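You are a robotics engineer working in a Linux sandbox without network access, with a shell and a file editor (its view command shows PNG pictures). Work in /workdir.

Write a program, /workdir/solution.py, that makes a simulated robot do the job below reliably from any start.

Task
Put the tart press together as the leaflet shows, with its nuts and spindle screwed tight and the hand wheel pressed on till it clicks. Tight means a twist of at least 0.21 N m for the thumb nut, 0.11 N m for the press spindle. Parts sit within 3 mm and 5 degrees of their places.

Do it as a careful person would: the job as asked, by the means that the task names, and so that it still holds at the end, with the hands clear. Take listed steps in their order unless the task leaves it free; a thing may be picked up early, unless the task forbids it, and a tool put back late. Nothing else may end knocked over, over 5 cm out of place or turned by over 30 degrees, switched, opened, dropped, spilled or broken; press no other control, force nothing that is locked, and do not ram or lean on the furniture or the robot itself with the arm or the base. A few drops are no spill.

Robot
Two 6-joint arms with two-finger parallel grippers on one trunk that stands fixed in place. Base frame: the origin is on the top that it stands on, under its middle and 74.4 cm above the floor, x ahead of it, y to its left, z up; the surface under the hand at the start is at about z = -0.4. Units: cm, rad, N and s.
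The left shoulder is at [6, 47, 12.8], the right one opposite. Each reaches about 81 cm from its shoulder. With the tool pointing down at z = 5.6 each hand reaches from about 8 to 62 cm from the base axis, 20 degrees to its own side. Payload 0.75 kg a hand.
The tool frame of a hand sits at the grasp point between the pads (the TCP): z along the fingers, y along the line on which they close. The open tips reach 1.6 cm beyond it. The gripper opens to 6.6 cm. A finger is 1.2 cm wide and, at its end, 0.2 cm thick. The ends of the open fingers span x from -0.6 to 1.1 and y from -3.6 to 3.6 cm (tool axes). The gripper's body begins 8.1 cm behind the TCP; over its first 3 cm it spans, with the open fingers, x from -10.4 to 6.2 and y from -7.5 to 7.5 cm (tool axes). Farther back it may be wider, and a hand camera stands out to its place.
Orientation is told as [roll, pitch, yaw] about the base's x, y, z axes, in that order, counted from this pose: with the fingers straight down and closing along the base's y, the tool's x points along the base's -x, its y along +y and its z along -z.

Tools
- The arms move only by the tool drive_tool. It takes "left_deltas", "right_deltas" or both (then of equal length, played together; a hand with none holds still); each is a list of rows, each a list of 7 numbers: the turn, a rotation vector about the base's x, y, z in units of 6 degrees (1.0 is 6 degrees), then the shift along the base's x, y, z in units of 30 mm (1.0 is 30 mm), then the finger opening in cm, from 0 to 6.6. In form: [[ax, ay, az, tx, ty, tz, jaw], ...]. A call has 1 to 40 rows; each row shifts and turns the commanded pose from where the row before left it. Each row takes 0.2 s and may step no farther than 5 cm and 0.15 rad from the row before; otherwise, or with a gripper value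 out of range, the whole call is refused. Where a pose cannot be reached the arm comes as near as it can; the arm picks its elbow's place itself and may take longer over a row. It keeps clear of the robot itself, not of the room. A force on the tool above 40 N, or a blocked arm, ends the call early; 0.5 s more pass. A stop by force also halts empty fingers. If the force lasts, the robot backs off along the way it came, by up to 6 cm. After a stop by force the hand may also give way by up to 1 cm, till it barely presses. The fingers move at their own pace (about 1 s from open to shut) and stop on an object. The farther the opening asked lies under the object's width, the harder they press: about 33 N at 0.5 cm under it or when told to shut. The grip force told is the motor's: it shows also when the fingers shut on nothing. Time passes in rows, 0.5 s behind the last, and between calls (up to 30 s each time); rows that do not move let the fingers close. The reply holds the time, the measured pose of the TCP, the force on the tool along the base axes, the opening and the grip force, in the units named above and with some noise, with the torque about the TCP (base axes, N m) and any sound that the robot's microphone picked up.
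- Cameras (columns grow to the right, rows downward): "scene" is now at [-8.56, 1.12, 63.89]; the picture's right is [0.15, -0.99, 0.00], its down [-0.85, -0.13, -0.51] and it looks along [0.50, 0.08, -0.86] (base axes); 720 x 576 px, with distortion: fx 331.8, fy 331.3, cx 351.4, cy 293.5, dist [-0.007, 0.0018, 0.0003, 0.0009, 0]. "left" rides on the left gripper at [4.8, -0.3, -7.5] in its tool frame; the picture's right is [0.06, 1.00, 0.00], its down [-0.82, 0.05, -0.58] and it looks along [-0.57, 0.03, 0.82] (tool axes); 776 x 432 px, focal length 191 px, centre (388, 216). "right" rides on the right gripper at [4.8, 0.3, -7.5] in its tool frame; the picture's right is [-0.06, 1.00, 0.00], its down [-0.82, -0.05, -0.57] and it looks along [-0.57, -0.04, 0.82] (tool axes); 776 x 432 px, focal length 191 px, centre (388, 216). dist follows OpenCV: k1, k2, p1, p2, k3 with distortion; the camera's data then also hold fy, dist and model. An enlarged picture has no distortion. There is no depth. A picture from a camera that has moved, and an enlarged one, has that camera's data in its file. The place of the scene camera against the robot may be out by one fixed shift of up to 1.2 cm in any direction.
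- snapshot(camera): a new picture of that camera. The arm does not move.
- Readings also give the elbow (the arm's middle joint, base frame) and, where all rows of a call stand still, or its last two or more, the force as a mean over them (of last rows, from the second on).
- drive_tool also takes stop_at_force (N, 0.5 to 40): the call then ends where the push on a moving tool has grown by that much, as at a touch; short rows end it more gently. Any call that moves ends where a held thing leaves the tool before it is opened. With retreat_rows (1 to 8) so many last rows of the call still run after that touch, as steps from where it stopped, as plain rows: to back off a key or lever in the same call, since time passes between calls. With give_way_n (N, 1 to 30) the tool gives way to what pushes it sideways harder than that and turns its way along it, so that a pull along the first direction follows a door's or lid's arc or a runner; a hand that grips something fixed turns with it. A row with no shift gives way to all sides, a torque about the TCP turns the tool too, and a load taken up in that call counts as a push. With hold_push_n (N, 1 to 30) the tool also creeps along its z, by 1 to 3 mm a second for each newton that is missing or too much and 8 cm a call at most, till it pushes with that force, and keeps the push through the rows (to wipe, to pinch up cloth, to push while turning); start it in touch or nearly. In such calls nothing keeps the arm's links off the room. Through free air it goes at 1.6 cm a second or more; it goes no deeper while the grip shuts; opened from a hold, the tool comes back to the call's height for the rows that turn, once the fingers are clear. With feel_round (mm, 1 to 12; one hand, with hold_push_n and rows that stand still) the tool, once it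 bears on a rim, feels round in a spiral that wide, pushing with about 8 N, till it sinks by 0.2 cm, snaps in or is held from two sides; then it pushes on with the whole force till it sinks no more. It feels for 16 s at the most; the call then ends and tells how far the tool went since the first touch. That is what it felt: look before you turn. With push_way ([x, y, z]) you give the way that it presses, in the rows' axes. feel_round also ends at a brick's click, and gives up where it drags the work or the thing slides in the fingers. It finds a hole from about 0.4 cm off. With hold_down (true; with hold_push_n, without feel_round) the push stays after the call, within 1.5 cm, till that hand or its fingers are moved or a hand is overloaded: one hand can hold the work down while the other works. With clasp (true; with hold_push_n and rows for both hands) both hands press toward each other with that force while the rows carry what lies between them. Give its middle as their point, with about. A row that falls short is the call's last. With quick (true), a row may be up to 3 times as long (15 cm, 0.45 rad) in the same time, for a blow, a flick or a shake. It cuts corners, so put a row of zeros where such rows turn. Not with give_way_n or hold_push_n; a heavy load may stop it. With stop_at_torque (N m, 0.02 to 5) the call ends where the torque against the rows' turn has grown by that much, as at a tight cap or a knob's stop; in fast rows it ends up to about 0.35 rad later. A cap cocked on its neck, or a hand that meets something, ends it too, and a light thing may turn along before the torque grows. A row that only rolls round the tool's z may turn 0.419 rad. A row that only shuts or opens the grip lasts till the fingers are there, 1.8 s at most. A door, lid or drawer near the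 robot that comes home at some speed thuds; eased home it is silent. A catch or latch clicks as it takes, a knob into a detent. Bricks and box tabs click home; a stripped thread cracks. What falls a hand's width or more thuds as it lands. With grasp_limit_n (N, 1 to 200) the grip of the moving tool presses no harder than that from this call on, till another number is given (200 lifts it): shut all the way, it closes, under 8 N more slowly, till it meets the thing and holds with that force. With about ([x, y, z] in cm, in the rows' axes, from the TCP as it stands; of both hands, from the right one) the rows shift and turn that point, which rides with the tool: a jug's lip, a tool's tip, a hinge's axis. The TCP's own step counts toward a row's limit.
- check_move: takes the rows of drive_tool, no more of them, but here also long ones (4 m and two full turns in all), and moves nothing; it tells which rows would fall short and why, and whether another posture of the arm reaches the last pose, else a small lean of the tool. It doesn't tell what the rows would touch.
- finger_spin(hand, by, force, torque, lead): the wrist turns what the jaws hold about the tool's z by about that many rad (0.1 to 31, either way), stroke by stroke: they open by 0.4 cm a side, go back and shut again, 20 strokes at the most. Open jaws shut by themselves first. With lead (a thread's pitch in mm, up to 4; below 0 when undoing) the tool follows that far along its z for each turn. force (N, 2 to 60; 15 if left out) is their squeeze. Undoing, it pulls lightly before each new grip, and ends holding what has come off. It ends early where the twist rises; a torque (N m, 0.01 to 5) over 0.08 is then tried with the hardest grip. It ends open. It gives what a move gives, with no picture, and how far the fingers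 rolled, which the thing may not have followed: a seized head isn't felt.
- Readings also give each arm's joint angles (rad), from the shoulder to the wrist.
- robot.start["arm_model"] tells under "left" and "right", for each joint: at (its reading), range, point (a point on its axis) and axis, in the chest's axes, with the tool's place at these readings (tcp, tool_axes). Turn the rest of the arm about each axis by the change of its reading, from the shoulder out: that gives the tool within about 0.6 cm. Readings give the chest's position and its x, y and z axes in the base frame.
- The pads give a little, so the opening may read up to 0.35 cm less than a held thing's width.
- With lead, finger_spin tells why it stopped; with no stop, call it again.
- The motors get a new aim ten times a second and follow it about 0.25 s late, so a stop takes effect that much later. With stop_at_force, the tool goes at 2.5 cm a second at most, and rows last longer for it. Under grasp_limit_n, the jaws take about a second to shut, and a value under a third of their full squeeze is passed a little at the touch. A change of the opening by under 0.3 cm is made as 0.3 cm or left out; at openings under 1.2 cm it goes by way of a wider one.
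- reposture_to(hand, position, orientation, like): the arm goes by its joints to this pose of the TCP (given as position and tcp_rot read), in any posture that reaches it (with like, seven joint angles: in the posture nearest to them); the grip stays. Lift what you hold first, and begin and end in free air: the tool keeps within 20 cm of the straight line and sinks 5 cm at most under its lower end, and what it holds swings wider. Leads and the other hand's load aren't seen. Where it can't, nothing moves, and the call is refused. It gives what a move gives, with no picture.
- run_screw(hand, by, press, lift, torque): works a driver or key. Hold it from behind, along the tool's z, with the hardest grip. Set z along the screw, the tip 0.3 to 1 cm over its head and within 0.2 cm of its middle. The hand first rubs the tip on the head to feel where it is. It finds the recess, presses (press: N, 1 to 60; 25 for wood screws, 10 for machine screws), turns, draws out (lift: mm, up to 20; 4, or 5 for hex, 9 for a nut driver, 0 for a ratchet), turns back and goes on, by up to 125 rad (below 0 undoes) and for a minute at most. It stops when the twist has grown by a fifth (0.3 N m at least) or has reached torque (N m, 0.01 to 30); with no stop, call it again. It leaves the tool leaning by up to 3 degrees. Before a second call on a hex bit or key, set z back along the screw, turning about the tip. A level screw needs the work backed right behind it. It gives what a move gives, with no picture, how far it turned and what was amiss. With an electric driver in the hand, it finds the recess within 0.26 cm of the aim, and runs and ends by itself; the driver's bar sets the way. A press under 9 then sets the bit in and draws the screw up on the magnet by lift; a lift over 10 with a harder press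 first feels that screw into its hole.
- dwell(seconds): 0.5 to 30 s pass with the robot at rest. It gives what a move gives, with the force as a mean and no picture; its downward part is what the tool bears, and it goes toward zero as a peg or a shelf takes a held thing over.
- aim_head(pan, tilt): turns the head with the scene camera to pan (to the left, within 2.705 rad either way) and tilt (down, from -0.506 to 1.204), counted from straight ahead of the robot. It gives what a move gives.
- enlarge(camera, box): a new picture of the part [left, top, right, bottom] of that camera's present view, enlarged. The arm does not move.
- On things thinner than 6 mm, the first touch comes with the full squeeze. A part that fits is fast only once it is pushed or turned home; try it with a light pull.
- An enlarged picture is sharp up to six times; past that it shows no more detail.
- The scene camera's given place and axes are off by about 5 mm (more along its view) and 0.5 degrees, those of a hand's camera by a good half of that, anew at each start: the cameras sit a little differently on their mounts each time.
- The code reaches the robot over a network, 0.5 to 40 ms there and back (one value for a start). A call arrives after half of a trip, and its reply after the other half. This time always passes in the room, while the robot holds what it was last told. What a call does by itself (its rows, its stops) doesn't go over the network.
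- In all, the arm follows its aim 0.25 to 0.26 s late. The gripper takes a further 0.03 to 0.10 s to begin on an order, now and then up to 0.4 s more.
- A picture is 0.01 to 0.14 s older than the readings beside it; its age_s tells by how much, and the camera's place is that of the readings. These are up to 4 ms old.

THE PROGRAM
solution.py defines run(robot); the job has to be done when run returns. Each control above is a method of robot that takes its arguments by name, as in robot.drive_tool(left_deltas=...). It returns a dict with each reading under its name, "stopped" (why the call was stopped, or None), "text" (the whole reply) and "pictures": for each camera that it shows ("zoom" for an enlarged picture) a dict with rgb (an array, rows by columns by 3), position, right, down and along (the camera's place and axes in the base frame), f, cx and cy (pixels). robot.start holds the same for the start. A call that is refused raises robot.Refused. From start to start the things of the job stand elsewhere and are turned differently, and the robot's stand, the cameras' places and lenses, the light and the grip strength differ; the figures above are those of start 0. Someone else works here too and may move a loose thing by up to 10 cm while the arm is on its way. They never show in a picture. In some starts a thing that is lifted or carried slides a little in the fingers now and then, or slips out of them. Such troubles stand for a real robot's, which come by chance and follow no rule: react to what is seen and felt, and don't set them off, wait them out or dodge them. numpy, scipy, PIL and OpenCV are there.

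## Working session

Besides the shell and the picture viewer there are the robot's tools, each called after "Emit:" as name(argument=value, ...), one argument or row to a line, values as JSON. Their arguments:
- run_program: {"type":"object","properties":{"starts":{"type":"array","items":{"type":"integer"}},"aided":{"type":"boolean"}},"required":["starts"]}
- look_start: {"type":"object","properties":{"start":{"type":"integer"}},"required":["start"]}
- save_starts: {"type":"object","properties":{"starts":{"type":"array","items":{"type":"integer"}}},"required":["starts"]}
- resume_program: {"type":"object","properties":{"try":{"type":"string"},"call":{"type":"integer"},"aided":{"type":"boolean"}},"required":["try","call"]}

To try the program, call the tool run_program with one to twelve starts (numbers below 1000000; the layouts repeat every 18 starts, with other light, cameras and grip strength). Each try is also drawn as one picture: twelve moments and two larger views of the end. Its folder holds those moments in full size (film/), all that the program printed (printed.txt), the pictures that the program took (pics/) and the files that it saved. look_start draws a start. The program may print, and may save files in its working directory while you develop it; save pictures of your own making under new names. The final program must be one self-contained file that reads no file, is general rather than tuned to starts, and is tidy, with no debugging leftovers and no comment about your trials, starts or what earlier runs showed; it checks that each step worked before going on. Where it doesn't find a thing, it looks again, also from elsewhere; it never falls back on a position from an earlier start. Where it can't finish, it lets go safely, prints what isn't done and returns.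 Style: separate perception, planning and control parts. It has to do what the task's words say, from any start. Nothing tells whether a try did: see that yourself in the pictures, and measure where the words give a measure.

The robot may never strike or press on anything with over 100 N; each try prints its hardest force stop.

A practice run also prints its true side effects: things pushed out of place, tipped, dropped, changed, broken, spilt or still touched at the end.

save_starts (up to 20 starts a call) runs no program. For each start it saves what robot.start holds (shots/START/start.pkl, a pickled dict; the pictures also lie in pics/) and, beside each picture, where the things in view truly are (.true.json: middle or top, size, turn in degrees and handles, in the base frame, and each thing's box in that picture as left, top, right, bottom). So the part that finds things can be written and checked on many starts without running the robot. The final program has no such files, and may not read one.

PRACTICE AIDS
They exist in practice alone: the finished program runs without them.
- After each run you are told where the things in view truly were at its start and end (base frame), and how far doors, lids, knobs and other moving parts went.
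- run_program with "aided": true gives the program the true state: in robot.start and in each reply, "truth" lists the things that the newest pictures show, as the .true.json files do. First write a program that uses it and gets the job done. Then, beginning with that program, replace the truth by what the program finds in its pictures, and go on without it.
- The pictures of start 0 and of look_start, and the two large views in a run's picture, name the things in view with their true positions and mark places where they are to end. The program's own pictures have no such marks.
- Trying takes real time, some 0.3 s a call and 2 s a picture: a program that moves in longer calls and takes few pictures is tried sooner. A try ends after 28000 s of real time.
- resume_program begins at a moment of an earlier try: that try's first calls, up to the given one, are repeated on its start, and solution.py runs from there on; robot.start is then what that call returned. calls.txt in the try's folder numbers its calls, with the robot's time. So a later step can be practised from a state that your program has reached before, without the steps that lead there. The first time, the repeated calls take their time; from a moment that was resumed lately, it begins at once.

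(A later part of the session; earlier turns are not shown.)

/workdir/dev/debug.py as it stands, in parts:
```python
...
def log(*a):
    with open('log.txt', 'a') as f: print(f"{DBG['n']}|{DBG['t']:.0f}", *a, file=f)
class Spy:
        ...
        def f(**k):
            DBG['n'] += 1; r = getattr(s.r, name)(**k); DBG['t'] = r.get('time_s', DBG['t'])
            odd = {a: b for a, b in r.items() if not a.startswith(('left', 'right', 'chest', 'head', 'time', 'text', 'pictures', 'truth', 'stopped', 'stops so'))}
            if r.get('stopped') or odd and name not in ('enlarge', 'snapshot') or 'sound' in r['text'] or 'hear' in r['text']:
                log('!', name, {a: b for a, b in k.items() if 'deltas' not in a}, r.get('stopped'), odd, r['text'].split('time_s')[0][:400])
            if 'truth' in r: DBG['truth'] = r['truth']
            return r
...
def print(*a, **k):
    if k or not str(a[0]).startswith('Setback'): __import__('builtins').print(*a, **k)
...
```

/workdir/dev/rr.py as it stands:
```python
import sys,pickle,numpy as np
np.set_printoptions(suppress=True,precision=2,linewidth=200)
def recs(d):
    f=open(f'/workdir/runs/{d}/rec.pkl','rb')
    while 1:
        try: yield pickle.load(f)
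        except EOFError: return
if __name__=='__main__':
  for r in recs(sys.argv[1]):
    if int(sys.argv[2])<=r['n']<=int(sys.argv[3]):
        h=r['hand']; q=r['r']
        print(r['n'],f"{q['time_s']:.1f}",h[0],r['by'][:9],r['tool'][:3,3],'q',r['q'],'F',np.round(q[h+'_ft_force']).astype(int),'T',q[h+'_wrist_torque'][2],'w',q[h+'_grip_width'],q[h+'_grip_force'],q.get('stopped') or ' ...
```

```bash
cd /workdir; cat > sb.sh <<'E'
#!/bin/bash
# sb.sh RUN : setbacks of all starts of a run, repeated ones counted
for d in /workdir/runs/$1_start*; do echo "== ${d##*/} $(tail -1 $d/printed.txt | cut -c1-40) $(tail -1 $d/log.txt)"
grep -E 'SETBACK|RUMMAGED|FORGET|Traceback|Error' $d/log.txt | sed 's/SETBACK //; s/ in row [0-9]* ([a-z]* hand)//; s/ (the readings.*//; s/; the commanded.*//; s/the force on the tool passed its limit//' | cut -c1-110 | awk '{k=$0; sub(/^[0-9|]* /,"",k); if(!(k in n)){o[++m]=k; f[k]=$1} n[k]++} END{for(i=1;i<=m;i++) print "  " f[o[i]], o[i], (n[o[i]]>1?"x" n[o[i]]:"")}'; done
E
chmod +x sb.sh; ./sb.sh 032
```

```text
== 032_start20 The press is put together. 1237|1540 END real 3032 cpu 124
== 032_start21 Not fitted: tin, spring, spring, plate,  377|543 END real 637 cpu 66
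  270|355 the tin doesn't sit in its place x9
  274|369 FORGET tin [327.4 88.1 41.9 -4.5 5.2 76.3] 
  274|369 the tin offers no grasp 
  282|380 RUMMAGED tin [34.3 -5.5 43.2 9.6 13.5 144.3] 
  292|403 the tin was missed by the fingers x3
== 032_start25 Not fitted: spindle, wheel. 1210|1656 END real 2805 cpu 157
  1125|1501 the left arm ended 4 cm off x2
  1127|1504 the left arm ended 3 cm off x2
  1129|1510 the left arm ended 28 cm off 
  1131|1517 the left arm ended 7 cm off 
  1133|1522 the left arm ended 29 cm off 
  1137|1536 the left arm ended 5 cm off 
  1146|1558 the spindle isn't free to be gripped x2
  1148|1566 the left arm ended 16 cm off 
  1155|1584 the left arm ended 22 cm off 
== 032_start28 The press is put together. 1330|1799 END real 3073 cpu 149
  73|106 the left arm was stopped:  at 49 N 
  349|448 the right arm was stopped: the held thing left the tool x3
  679|887 FORGET punch [433.5 -154.4 37.7 -0.1 0.0 0.4] 
  699|922 FORGET punch [436.5 -162.5 47.8 25.4 -53.8 -152.2] 
== 032_start32 Not fitted: plate, bush, bush, punch, pu 420|591 END real 602 cpu 56
  392|513 the left arm was stopped: the arm was blocked (arm near the robot's body) 
  394|518 the left arm ended 14 cm off x2
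  396|524 the left arm ended 15 cm off x3
  398|528 the left arm ended 16 cm off x2
  404|545 the left arm ended 3 cm off 
  406|552 the left arm ended 4 cm off x2
  412|568 the left arm ended 19 cm off 
  416|579 the left arm ended 21 cm off 
  418|583 the left arm ended 50 cm off 
== 032_start33 Not fitted: tin, spring, spring, plate,  440|620 END real 732 cpu 129
  31|65 the left arm was stopped:  at 40 N x4
  42|84 FORGET peg [287.3 -111.4 0.0 0.0 0.0 0.0] 
  42|84 the peg isn't where it was 
  274|374 the left arm was stopped: the held thing left the tool 
  275|376 FORGET tin [324.9 23.0 75.4 -0.1 -0.1 24.1] 
  284|384 FORGET tin [230.7 -44.8 20.7 -1.2 1.2 -0.1] 
  284|384 the tin offers no grasp x11
  290|384 FORGET tin [230.7 -44.7 20.7 -1.0 0.9 -0.0] 
  326|449 FORGET tin [411.2 -447.1 14.2 -59.6 9.4 79.5] 
  335|463 FORGET tin [230.7 -44.6 20.7 -0.8 0.5 -0.0] 
  341|463 FORGET tin [230.7 -44.6 20.7 -1.5 1.0 -0.0] 
  347|463 FORGET tin [334.3 -455.4 14.2 -58.2 16.4 72.3] 
  353|463 FORGET tin [411.4 -447.4 14.2 -59.2 11.3 78.0] 
  359|463 FORGET tin [415.9 -463.8 20.7 -3.8 -0.0 0.7] 
  365|463 FORGET tin [334.7 -454.2 14.2 -58.3 15.9 73.2] 
  372|506 the left arm was stopped:  at 42 N x2
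  379|514 FORGET tin [607.9 641.3 14.2 -1.4 63.8 0.1] 
  400|548 FORGET tin [399.4 -422.1 14.2 -6.7 -62.0 171.7] 
  410|566 the right arm ended 3 cm off 
  415|572 the tin isn't free to be gripped x3
  430|598 the tin was missed by the fingers 
== 032_start34 The press is put together. 1380|1829 END real 3500 cpu 145
  161|216 the right arm was stopped:  at 40 N 
  245|330 the right arm ended 3 cm off 
  812|1070 FORGET bar [101.1 293.4 0.0 0.0 0.0 90.8] 
  812|1070 the bar isn't where it was 
== 032_start35 Not fitted: plate, bush, bush, punch, pu 570|772 END real 822 cpu 66
  60|97 the left arm was stopped:  at 46 N 
  124|168 the peg doesn't go home 
  539|700 the left arm was stopped: the arm was blocked (arm near the robot's body) 
  541|707 the left arm ended 4 cm off x4
  543|714 the left arm ended 9 cm off 
  547|724 the left arm ended 52 cm off 
  549|727 the left arm ended 8 cm off 
  551|730 the left arm ended 7 cm off 
  555|741 the left arm ended 6 cm off 
  562|755 the plate isn't free to be gripped 
  564|758 the left arm ended 61 cm off 
  566|762 the left arm ended 18 cm off 
  568|765 the left arm ended 57 cm off 
```

```bash
cd /workdir; cat > dev/ra.py <<'E'
from rr import *
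for r in recs(sys.argv[1]):
    if int(sys.argv[2])<=r['n']<=int(sys.argv[3]):
        h=r['hand']; q=r['r']; rows=r['k'].get(h+'_deltas',[])
        print(r['n'],f"{q['time_s']:.1f}",h[0],len(rows),r['tool'][:3,3].round(1),'q',r['q'],'aim',r['aim'] if np.abs(r['aim']-r['q']).max()>.06 else '=','F',np.round(q[h+'_ft_force']).astype(int),q['text'].split('time_s')[0][:150].strip())
E
python dev/ra.py 032_start32 391 406; python dev/ra.py 032_start35 538 543; python dev/ra.py 032_start25 1123 1131; cat src/d_arm.py | sed -n 1,60p
```

```text
391 508.3 l 8 [33.5 22.8 20. ] q [-0.72  0.02  1.65 -0.03  1.45 -0.01] aim = F [ 0  0 -7] 
392 512.8 l 21 [23.1 50.9  7. ] q [ 0.25 -0.46  2.59 -0.05  1.   -1.23] aim [ 0.34 -0.5   2.67 -0.05  0.94 -1.35] F [-7 -1 -3] 
393 514.3 l 5 [23.6 50.9  9.3] q [ 0.25 -0.5   2.53 -0.05  1.09 -1.23] aim = F [ 1  1 -6] 
394 518.5 l 25 [21.6 51.1  6.2] q [ 0.28 -0.49  2.64 -0.05  0.98  1.02] aim [ 0.31 -0.49  2.68 -0.05  0.94  1.76] F [3 0 4] 
395 520.1 l 5 [21.7 51.1  8.3] q [ 0.28 -0.55  2.6  -0.05  1.08  1.02] aim = F [ 1  0 -7] 
396 523.5 l 21 [21.4 51.6  6.3] q [ 0.32 -0.5   2.65 -0.05  0.99 -0.61] aim [ 0.34 -0.48  2.67 -0.05  0.94 -1.35] F [ 0 -2  5] 
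397 525.0 l 5 [21.4 51.6  8.3] q [ 0.32 -0.55  2.6  -0.05  1.08 -0.61] aim = F [ 1  2 -8] 
398 528.5 l 21 [21.3 51.3  6.3] q [ 0.31 -0.51  2.65 -0.05  0.99  0.97] aim [ 0.3  -0.49  2.68 -0.05  0.94  1.76] F [1 3 6] 
399 530.0 l 5 [21.2 51.3  8.4] q [ 0.31 -0.56  2.6  -0.05  1.09  0.97] aim = F [ 2 -2 -8] 
400 533.4 l 21 [21.  51.7  6.2] q [ 0.5  -0.45  2.62 -0.2   1.04 -0.36] aim [ 0.58 -0.4   2.64 -0.27  1.01 -0.98] F [ 0 -1  6] 
401 535.0 l 5 [21.  51.7  8.3] q [ 0.5  -0.5   2.58 -0.19  1.14 -0.39] aim = F [ 1  1 -8] 
402 538.4 l 21 [21.1 51.5  6.4] q [ 0.54 -0.44  2.62 -0.24  1.06  1.31] aim [ 0.56 -0.41  2.64 -0.27  1.01  2.14] F [ 1 -1  6] 
403 540.0 l 5 [21.1 51.5  8.3] q [ 0.54 -0.5   2.58 -0.23  1.15  1.3 ] aim = F [ 0  2 -8] 
404 544.9 l 24 [21.4 51.5  8.9] q [ 0.05 -0.58  2.6   0.18  1.12 -1.73] aim [ 0.05 -0.49  2.69  0.21  0.95 -1.78] F [0 1 5] 
405 546.4 l 5 [21.5 51.6 10.8] q [ 0.05 -0.61  2.55  0.18  1.2  -1.72] aim = F [ 2  1 -9] 
406 552.3 l 29 [21.4 50.8  9.1] q [ 0.01 -0.58  2.6   0.18  1.13  1.38] aim [ 0.02 -0.49  2.7   0.2   0.95  1.33] F [0 0 5] 
538 695.8 l 8 [35.7 20.6 19.8] q [-0.75  0.17  1.5   0.05  1.49 -0.09] aim = F [ 1 -1 -6] 
539 700.1 l 20 [22.5 54.4  7.2] q [ 0.42 -0.42  2.58  0.01  0.96 -0.98] aim [ 0.54 -0.49  2.69  0.01  0.89 -1.07] F [-7 -3 -2] 
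540 701.7 l 5 [22.8 54.5  9.5] q [ 0.42 -0.46  2.52  0.01  1.05 -0.98] aim = F [ 3  1 -8] 
541 707.2 l 27 [19.8 54.7  9.1] q [ 0.5  -0.56  2.6   0.01  1.08  2.04] aim [ 0.5  -0.47  2.7   0.01  0.9   2.05] F [0 1 6] 
542 708.7 l 5 [19.7 54.6 11. ] q [ 0.51 -0.6   2.55  0.01  1.17  2.05] aim = F [ 3 -1 -8] 
543 713.8 l 26 [19.3 54.9  6. ] q [ 0.53 -0.49  2.68  0.02  0.93 -0.62] aim [ 0.54 -0.46  2.69  0.01  0.89 -1.07] F [0 1 6] 
1124 1500.1 l 6 [ 2.4 30.7  6. ] q [-2.53  0.03  2.55  0.6   1.37 -2.42] aim [-2.64 -0.02  2.65  0.65  1.34 -2.53] F [-8 -5 -5] 
1125 1500.8 l 7 [ 2.4 30.7  6. ] q [-2.53  0.03  2.55  0.6   1.37 -2.42] aim [-2.64  0.12  2.66  0.67  1.25 -2.61] F [-9 -6 -6] 
1126 1502.3 l 5 [ 2.3 30.6  8.4] q [-2.53 -0.07  2.53  0.6   1.45 -2.36] aim = F [ 2  0 -8] 
1127 1504.3 l 4 [ 2.3 30.8  8. ] q [-2.55 -0.07  2.55  0.6   1.43 -2.39] aim [-2.64  0.    2.65  0.65  1.34 -2.53] F [-2 -2  4] 
1128 1505.8 l 5 [ 2.3 30.7 10. ] q [-2.55 -0.14  2.53  0.6   1.51 -2.34] aim = F [ 2 -2 -9] 
1129 1510.5 l 27 [ 3.1 31.5  7.4] q [-2.46 -0.21  2.59  0.54  1.34 -0.48] aim [-2.39 -0.27  2.65  0.5   1.2   0.99] F [-8 -6 -2] 
1130 1512.1 l 5 [ 3.1 31.4  9.5] q [-2.46 -0.27  2.56  0.53  1.43 -0.42] aim = F [-1  0 -9] 
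1131 1516.6 l 17 [ 3.7 31.5  7.4] q [-2.26 -0.35  2.6   0.43  1.25 -1.61] aim [-2.21 -0.33  2.64  0.4   1.15 -1.94] F [-2  0  6] 
def about_y(angle):
    c, s = np.cos(angle), np.sin(angle)
    return np.array([[c, 0, s], [0, 1, 0], [-s, 0, c]])


def about_z(angle):
    c, s = np.cos(angle), np.sin(angle)
    return np.array([[c, -s, 0], [s, c, 0], [0, 0, 1]])


class Arm:
    """The kinematics of one arm.  Both arms count their six angles the same way."""

    def __init__(self, start, hand):
        self.hand, model = hand, start["arm_model"][hand]
        points = np.array(model["point"]) + start["chest position"]
        self.shoulder = points[1]
        upper, fore = points[3] - points[1], points[5] - points[3]
        self.upper, self.fore = np.linalg.norm(upper), np.linalg.norm(fore)
        self.tool = np.linalg.norm(np.array(model["tcp"]) - model["point"][5])
        self.kink = model["at"][3] - angle_between(upper, fore)
        self.limits = np.array(model["range"])[[0, 1, 3, 4, 5, 6]]

    def links(self, angles):
        """The tool's pose, and a point on each joint's axis with that axis."""
        waist = about_z(angles[0])
        forearm = waist @ about_y(angles[1] + angles[2]) @ about_z(angles[3])
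        tool = forearm @ about_y(angles[4]) @ about_z(angles[5])
        elbow = self.shoulder + self.upper * waist @ about_y(angles[1] + self.kink)[:, 2]
        wrist = elbow + self.fore * forearm[:, 2]
        points = np.array([self.shoulder, self.shoulder, elbow, wrist, wrist, wrist])
        axes = np.array([UP, waist[:, 1], waist[:, 1], forearm[:, 2], forearm[:, 1], tool[:, 2]])
        return pose(wrist + self.tool * tool[:, 2], tool), points, axes

    def forward(self, angles):
        return self.links(angles)[0]

    def jacobian(self, angles):
        tool, points, axes = self.links(angles)
        return np.vstack([np.cross(axes, tool[:3, 3] - points).T, axes.T])

    def levers(self, angles):
        """For each joint, a measure of the lever that gravity has on it."""
        tool, points, axes = self.links(angles)
        return (np.cross(UP, carried(tool, (0, 0, -10)) - points) * axes).sum(1) / (1, 40, 30, 10, 10, 1)

    def solve(self, tool):
        """The angles for a pose of the tool, elbow up and wrist bent; None beyond reach."""
        wrist = tool[:3, 3] - self.tool * tool[:3, 2] - self.shoulder
        cosine = (wrist @ wrist - self.upper ** 2 - self.fore ** 2) / (2 * self.upper * self.fore)
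        if abs(cosine) >= 1:
            return None
        bend, waist = np.arccos(cosine), np.arctan2(wrist[1], wrist[0])
        lean = (np.arctan2(np.hypot(wrist[0], wrist[1]), wrist[2])
                - np.arctan2(self.fore * np.sin(bend), self.upper + self.fore * cosine))
        rest = (about_z(waist) @ about_y(lean + bend)).T @ tool[:3, :3]
        return np.array([waist, lean - self.kink, bend + self.kink, np.arctan2(rest[1, 2], rest[0, 2]),
                         np.arccos(np.clip(rest[2, 2], -1, 1)), np.arctan2(rest[2, 1], -rest[2, 0])])

    def read(self, reply):
```

```bash
cd /workdir && wc -l src/*.py && cat src/a_head.py src/c_parts.py
```

```text
   111 src/a_head.py
   223 src/b_shapes.py
   115 src/c_parts.py
    92 src/d_arm.py
   144 src/e_picture.py
   289 src/f_world.py
   247 src/g_detect.py
   357 src/h_plan.py
   141 src/i_control.py
   198 src/j_work.py
   395 src/k_task.py
  2312 total
"""Puts the tart press together as its leaflet shows.

Lengths are in cm, angles in rad.  A pose is a 4 x 4 matrix.
"""
import collections
import contextlib
import functools
import itertools

import cv2
import numpy as np
from scipy.linalg import block_diag
from scipy.spatial import cKDTree
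from scipy.spatial.transform import Rotation

cv2.setNumThreads(1)

HANDS = ("left", "right")
UP = np.array([0.0, 0.0, 1.0])
FINGERS_DOWN = np.diag([-1.0, 1.0, -1.0])


class Setback(Exception):
    """A step has not worked."""


# ======================================================================
# Geometry
# ======================================================================

def unit(v):
    return v / np.maximum(np.linalg.norm(v, axis=-1, keepdims=True), 1e-12)


def rotation(vector):
    return cv2.Rodrigues(np.array(vector, float))[0]


def rotation_vector(matrix):
    return Rotation.from_matrix(matrix).as_rotvec()


def turn_between(a, b):
    """The shortest rotation that takes direction a to direction b."""
    axis = np.cross(a, b)
    return rotation(unit(axis) * np.arctan2(np.linalg.norm(axis), np.dot(a, b)))


def angle_between(a, b):
    return float(np.arctan2(np.linalg.norm(np.cross(a, b)), np.dot(a, b)))


def wrapped(angle, period=2 * np.pi):
    return (angle + period / 2) % period - period / 2


def pose(position=(0, 0, 0), axes=None):
    result = np.eye(4)
    result[:3, 3] = position
    if axes is not None:
        result[:3, :3] = axes
    return result


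def upright(position, yaw=0.0):
    return pose(position, rotation(UP * yaw))


def yaw_of(frame):
    return float(np.arctan2(frame[1, 0], frame[0, 0]))


def inverse(frame):
    return pose(-frame[:3, :3].T @ frame[:3, 3], frame[:3, :3].T)


def carried(frame, points):
    return np.asarray(points, float) @ frame[:3, :3].T + frame[:3, 3]


def shifted(frame, shift):
    return pose(frame[:3, 3] + shift, frame[:3, :3])


def raised(frame, height):
    return shifted(frame, UP * height)


def nudged(frame, twist):
    """The frame, shifted by twist[:3] and turned by twist[3:] in its own axes."""
    return frame @ pose(twist[:3], rotation(twist[3:]))


def twist_between(a, b):
    """The twist that nudges frame a into frame b."""
    step = inverse(a) @ b
    return np.r_[step[:3, 3], rotation_vector(step[:3, :3])]


def adjoint(frame):
    """Takes a twist from the frame's axes to those of its parent."""
    result = np.zeros((6, 6))
    result[:3, :3] = result[3:, 3:] = frame[:3, :3]
    result[:3, 3:] = np.cross(frame[:3, 3], frame[:3, :3].T).T
    return result


def flat_distance(a, b):
    return float(np.hypot(a[0] - b[0], a[1] - b[1]))


# ======================================================================
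# The kit
# ======================================================================

PILLARS, SEATS = (-9.7, 9.7), (-3.7, 3.7)
SHOULDER_TOP, STUD_TOP = 14.05, 16.7


def drilled(length, width, height, holes, chamfer=0.08):
    slab = Slab(length, width, height, 0.64, 0.02, [(x, radius + chamfer + 0.02) for x, radius in holes])
    return [slab] + [bore(x, radius, 0, height, chamfer) for x, radius in holes]


SHAPES = {
    "base": Shape(
        Slab(25, 11, 2.12, 0.3, 0.14, [(x, 1.05) for x in SEATS]),
        *[Lathe([(2.76, 2.12), (2.76, 2.8), (1.09, 2.8), (1.0, 2.7), (1.0, 2.2), (0, 2.2)], x) for x in SEATS],
        *[Lathe([(0.8, 2.12), (0.8, SHOULDER_TOP - 0.1), (0.7, SHOULDER_TOP), (0, SHOULDER_TOP)], x) for x in PILLARS],
        *[Lathe([(0.39, SHOULDER_TOP), (0.39, STUD_TOP - 0.1), (0.29, STUD_TOP), (0, STUD_TOP)], x, 0.015)
          for x in PILLARS]),
    "peg": Shape(Lathe([(0, 0), (0.8, 0), (0.94, 0.14), (0.94, 1.64), (0.8, 1.78), (0, 1.78)]), reversible=True),
    "die": Shape(Lathe([(1.0, 0), (2.72, 0), (2.8, 0.08), (2.8, 2.57), (2.76, 2.61), (2.44, 2.61), (1.7, 1.22),
                        (1.14, 1.22), (1.0, 1.08), (1.0, 0)])),
    "tin": Shape(Lathe([(0, 0), (1.6, 0), (2.66, 2.07), (1.55, 0.08), (0, 0.08)], rough=0.06)),
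    "spring": Shape(Lathe([(0.95, 0), (1.25, 0), (1.4, 0.15), (1.4, 6.75), (1.25, 6.9), (1.1, 6.9), (0.95, 6.75),
                           (0.95, 0)], rough=0.05, creases=False), reversible=True),
    "plate": Shape(*drilled(23.22, 5.62, 1.2, [(x, 1.22) for x in PILLARS] + [(x, 2.22) for x in SEATS]),
                   reversible=True),
    "bush": Shape(Lathe([(0.85, 0), (0.95, 0), (1.04, 0.1), (1.04, 1.2), (1.45, 1.2), (1.45, 2.2), (0.95, 2.2),
                         (0.85, 2.1), (0.85, 0)])),
    "punch": Shape(Lathe([(0, 0), (1.39, 0), (2.15, 1.7), (2.15, 3.52), (2.6, 3.52), (2.6, 4.52), (0.6, 4.52),
                          (0.6, 5.4), (0.5, 5.5), (0, 5.5)])),
    "bar": Shape(*drilled(11.01, 2.81, 1.2, [(x, 0.67) for x in SEATS]), reversible=True),
    "bridge": Shape(*drilled(23.21, 3.61, 1.6, [(x, 0.45) for x in PILLARS]),
                    Lathe([(1.5, 1.6), (1.5, 2.34), (1.44, 2.4), (0.74, 2.4), (0.64, 2.3), (0.64, 1.6)])),
    "nut": Shape(Lathe([(0, 0), (0.9, 0), (0.9, 0.35), (1.46, 0.35), (1.46, 1.57), (0, 1.57)], rough=0.05),
                 Lathe([(0.46, 1.58), (0.38, 1.575)])),
    "spindle": Shape(Lathe([(0, 0), (0.46, 0), (0.56, 0.1), (0.56, 4.4)], rough=0.04),
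                     Lathe([(0, 4.4), (1.39, 4.4), (1.39, 5.8), (0, 5.8)], rough=0.02),
                     Lathe([(0.5, 5.8), (0.5, 6.9), (0.4, 7.0), (0, 7.0)])),
    "wheel": Shape(Lathe([(0, 0), (1.37, 0), (1.37, 1.5)]),
                   Lathe([(0, 1.5), (2.76, 1.5), (2.76, 2.4), (2.46, 2.7), (1.95, 2.7), (1.75, 2.33), (0, 2.33)],
                         rough=0.05)),
    "block": Shape(*drilled(6.02, 6.02, 2.9, [(0, 0.7)])),
    "leaflet": Shape(Board(41.75, 30.2, np.pi / 6, np.linspace(0.92, 27.3, 4), np.linspace(-20.18, 20.18, 6)),
                     Board(41.75, 18, np.pi / 2)),
}

COUNTS = {"leaflet": 1, "base": 1, "peg": 2, "die": 2, "tin": 2, "spring": 2, "plate": 1, "bush": 2, "punch": 2,
          "bar": 1, "bridge": 1, "nut": 2, "spindle": 1, "wheel": 1, "block": 1}
COLOURS = {"leaflet": "printed", "base": "green", "peg": "blue", "die": "yellow", "tin": "metal", "spring": "yellow",
           "plate": "pale", "bush": "dark", "punch": "pale", "bar": "blue", "bridge": "green", "nut": "dark",
           "spindle": "metal", "wheel": "red", "block": "brown"}

# Where a part is gripped: its width there, the height of that place, how far the fingertips go past it, the squeeze,
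# and how much wider the fingers open as they come and go.
Grip = collections.namedtuple("Grip", "width height depth force slack", defaults=(1.3,))
HARDEST = 200
GRIPS = {"peg": Grip(1.88, 1.3, 0.4, HARDEST), "die": Grip(5.6, 1.6, 0.8, HARDEST), "tin": Grip(5.32, 2.0, 0.65, 6),
         "spring": Grip(2.8, 6.2, 0.7, 15), "plate": Grip(5.62, 0.7, 0.45, HARDEST), "bush": Grip(2.9, 1.8, 0.35, HARDEST),
         "punch": Grip(5.2, 4.12, 0.35, 25), "bar": Grip(2.81, 0.7, 0.45, 25), "bridge": Grip(3.61, 0.85, 0.55, HARDEST),
         "nut": Grip(2.92, 1.0, 0.6, 20), "spindle": Grip(2.78, 5.1, 0.7, HARDEST), "wheel": Grip(5.52, 2.0, 0.7, HARDEST)}
SHANK_GRIP = Grip(1.12, 2.0, 0.45, HARDEST)


# ======================================================================
# The robot's build
# ======================================================================

# Sections of a finger in tool axes: z, least and most x, and its inner and outer y beyond half the opening.
FINGER_SECTIONS = np.array([(1.62, -0.23, 0.8, 0.0, 0.2), (-3.4, -2.0, 1.9, 0.4, 2.4),
                            (-4.6, -2.6, 2.6, 0.4, 2.7), (-7.3, -2.7, 2.5, 0.4, 2.95)])
# How far beyond its last section a fingertip touches.
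TIP_PADDING = 0.18
# A finger's outline as the hand's camera sees it, and the stretches of it that serve as landmarks.
FINGER_OUTLINE = np.array([(1.91, 2.6, -4.0), (0.762, 0.169, 1.684), (0.8, -0.019, 1.603),
                           (-0.226, -0.008, 1.638), (-2.216, 0.544, -4.0)])
FINGER_STRETCHES = ((0, 0.45, 0.97, 18), (2, 0.15, 0.85, 7), (3, 0.03, 0.6, 18))
# Boxes of the gripper's body in tool axes: rail, back plate, camera, camera housing and its bracket, motors.
BODY_BOXES = (((-2.0, -7.6, -10), (2.3, 7.6, -7.2)), ((-3.3, -5.0, -10), (2.9, 5.0, -9.3)),
              ((2.3, -1.4, -9.2), (6.3, 1.4, -6.9)), ((-11.4, -2.2, -13.7), (-6.5, 2.2, -9.3)),
              ((-6.5, -2.0, -13.5), (-4.0, 2.0, -11.0)), ((-4.1, -2.2, -17), (3.0, 2.2, -9.3)))
# Boxes of the trunk and of the mast that leans back from it to the head.
TRUNK_BOXES = ([((-4.6, -4.6, 0), (4.6, 4.6, 4)), ((-3.2, -3.2, 4), (3.2, 3.2, 13))]
               + [((-0.5 - 0.29 * z, -2, z), (5.2 - 0.29 * z, 2, z + 6)) for z in range(13, 55, 6)])


def box_corners(low, high):
    return np.array(list(itertools.product(*zip(low, high))), float)


def beam_corners(a, b, half):
    length = np.linalg.norm(b - a)
    return carried(pose(a, turn_between(UP, unit(b - a))), box_corners((-half,) * 3, (half, half, length + half)))


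def finger_pieces(opening):
    """The corners of the convex pieces of both fingers."""
    return [np.array([(x, side * (opening / 2 + y), s[0]) for s in pair for x in s[1:3] for y in s[3:]])
            for side in (-1, 1) for pair in zip(FINGER_SECTIONS, FINGER_SECTIONS[1:])]


def tip_height(tool, opening):
    return carried(tool, np.concatenate(finger_pieces(opening)))[:, 2].min() - TIP_PADDING


def finger_edges(opening):
    rows = []
    for i, first, last, count in FINGER_STRETCHES:
        a, b = FINGER_OUTLINE[i:i + 2] + (0, opening / 2, 0)
        for share, mirror in itertools.product(np.linspace(first, last, count), ((1, 1, 1), (1, -1, 1))):
            rows.append(np.r_[(a + share * (b - a)) * mirror, unit(b - a) * mirror, 0, 0, 0, 1, 0])
    return np.array(rows)
```

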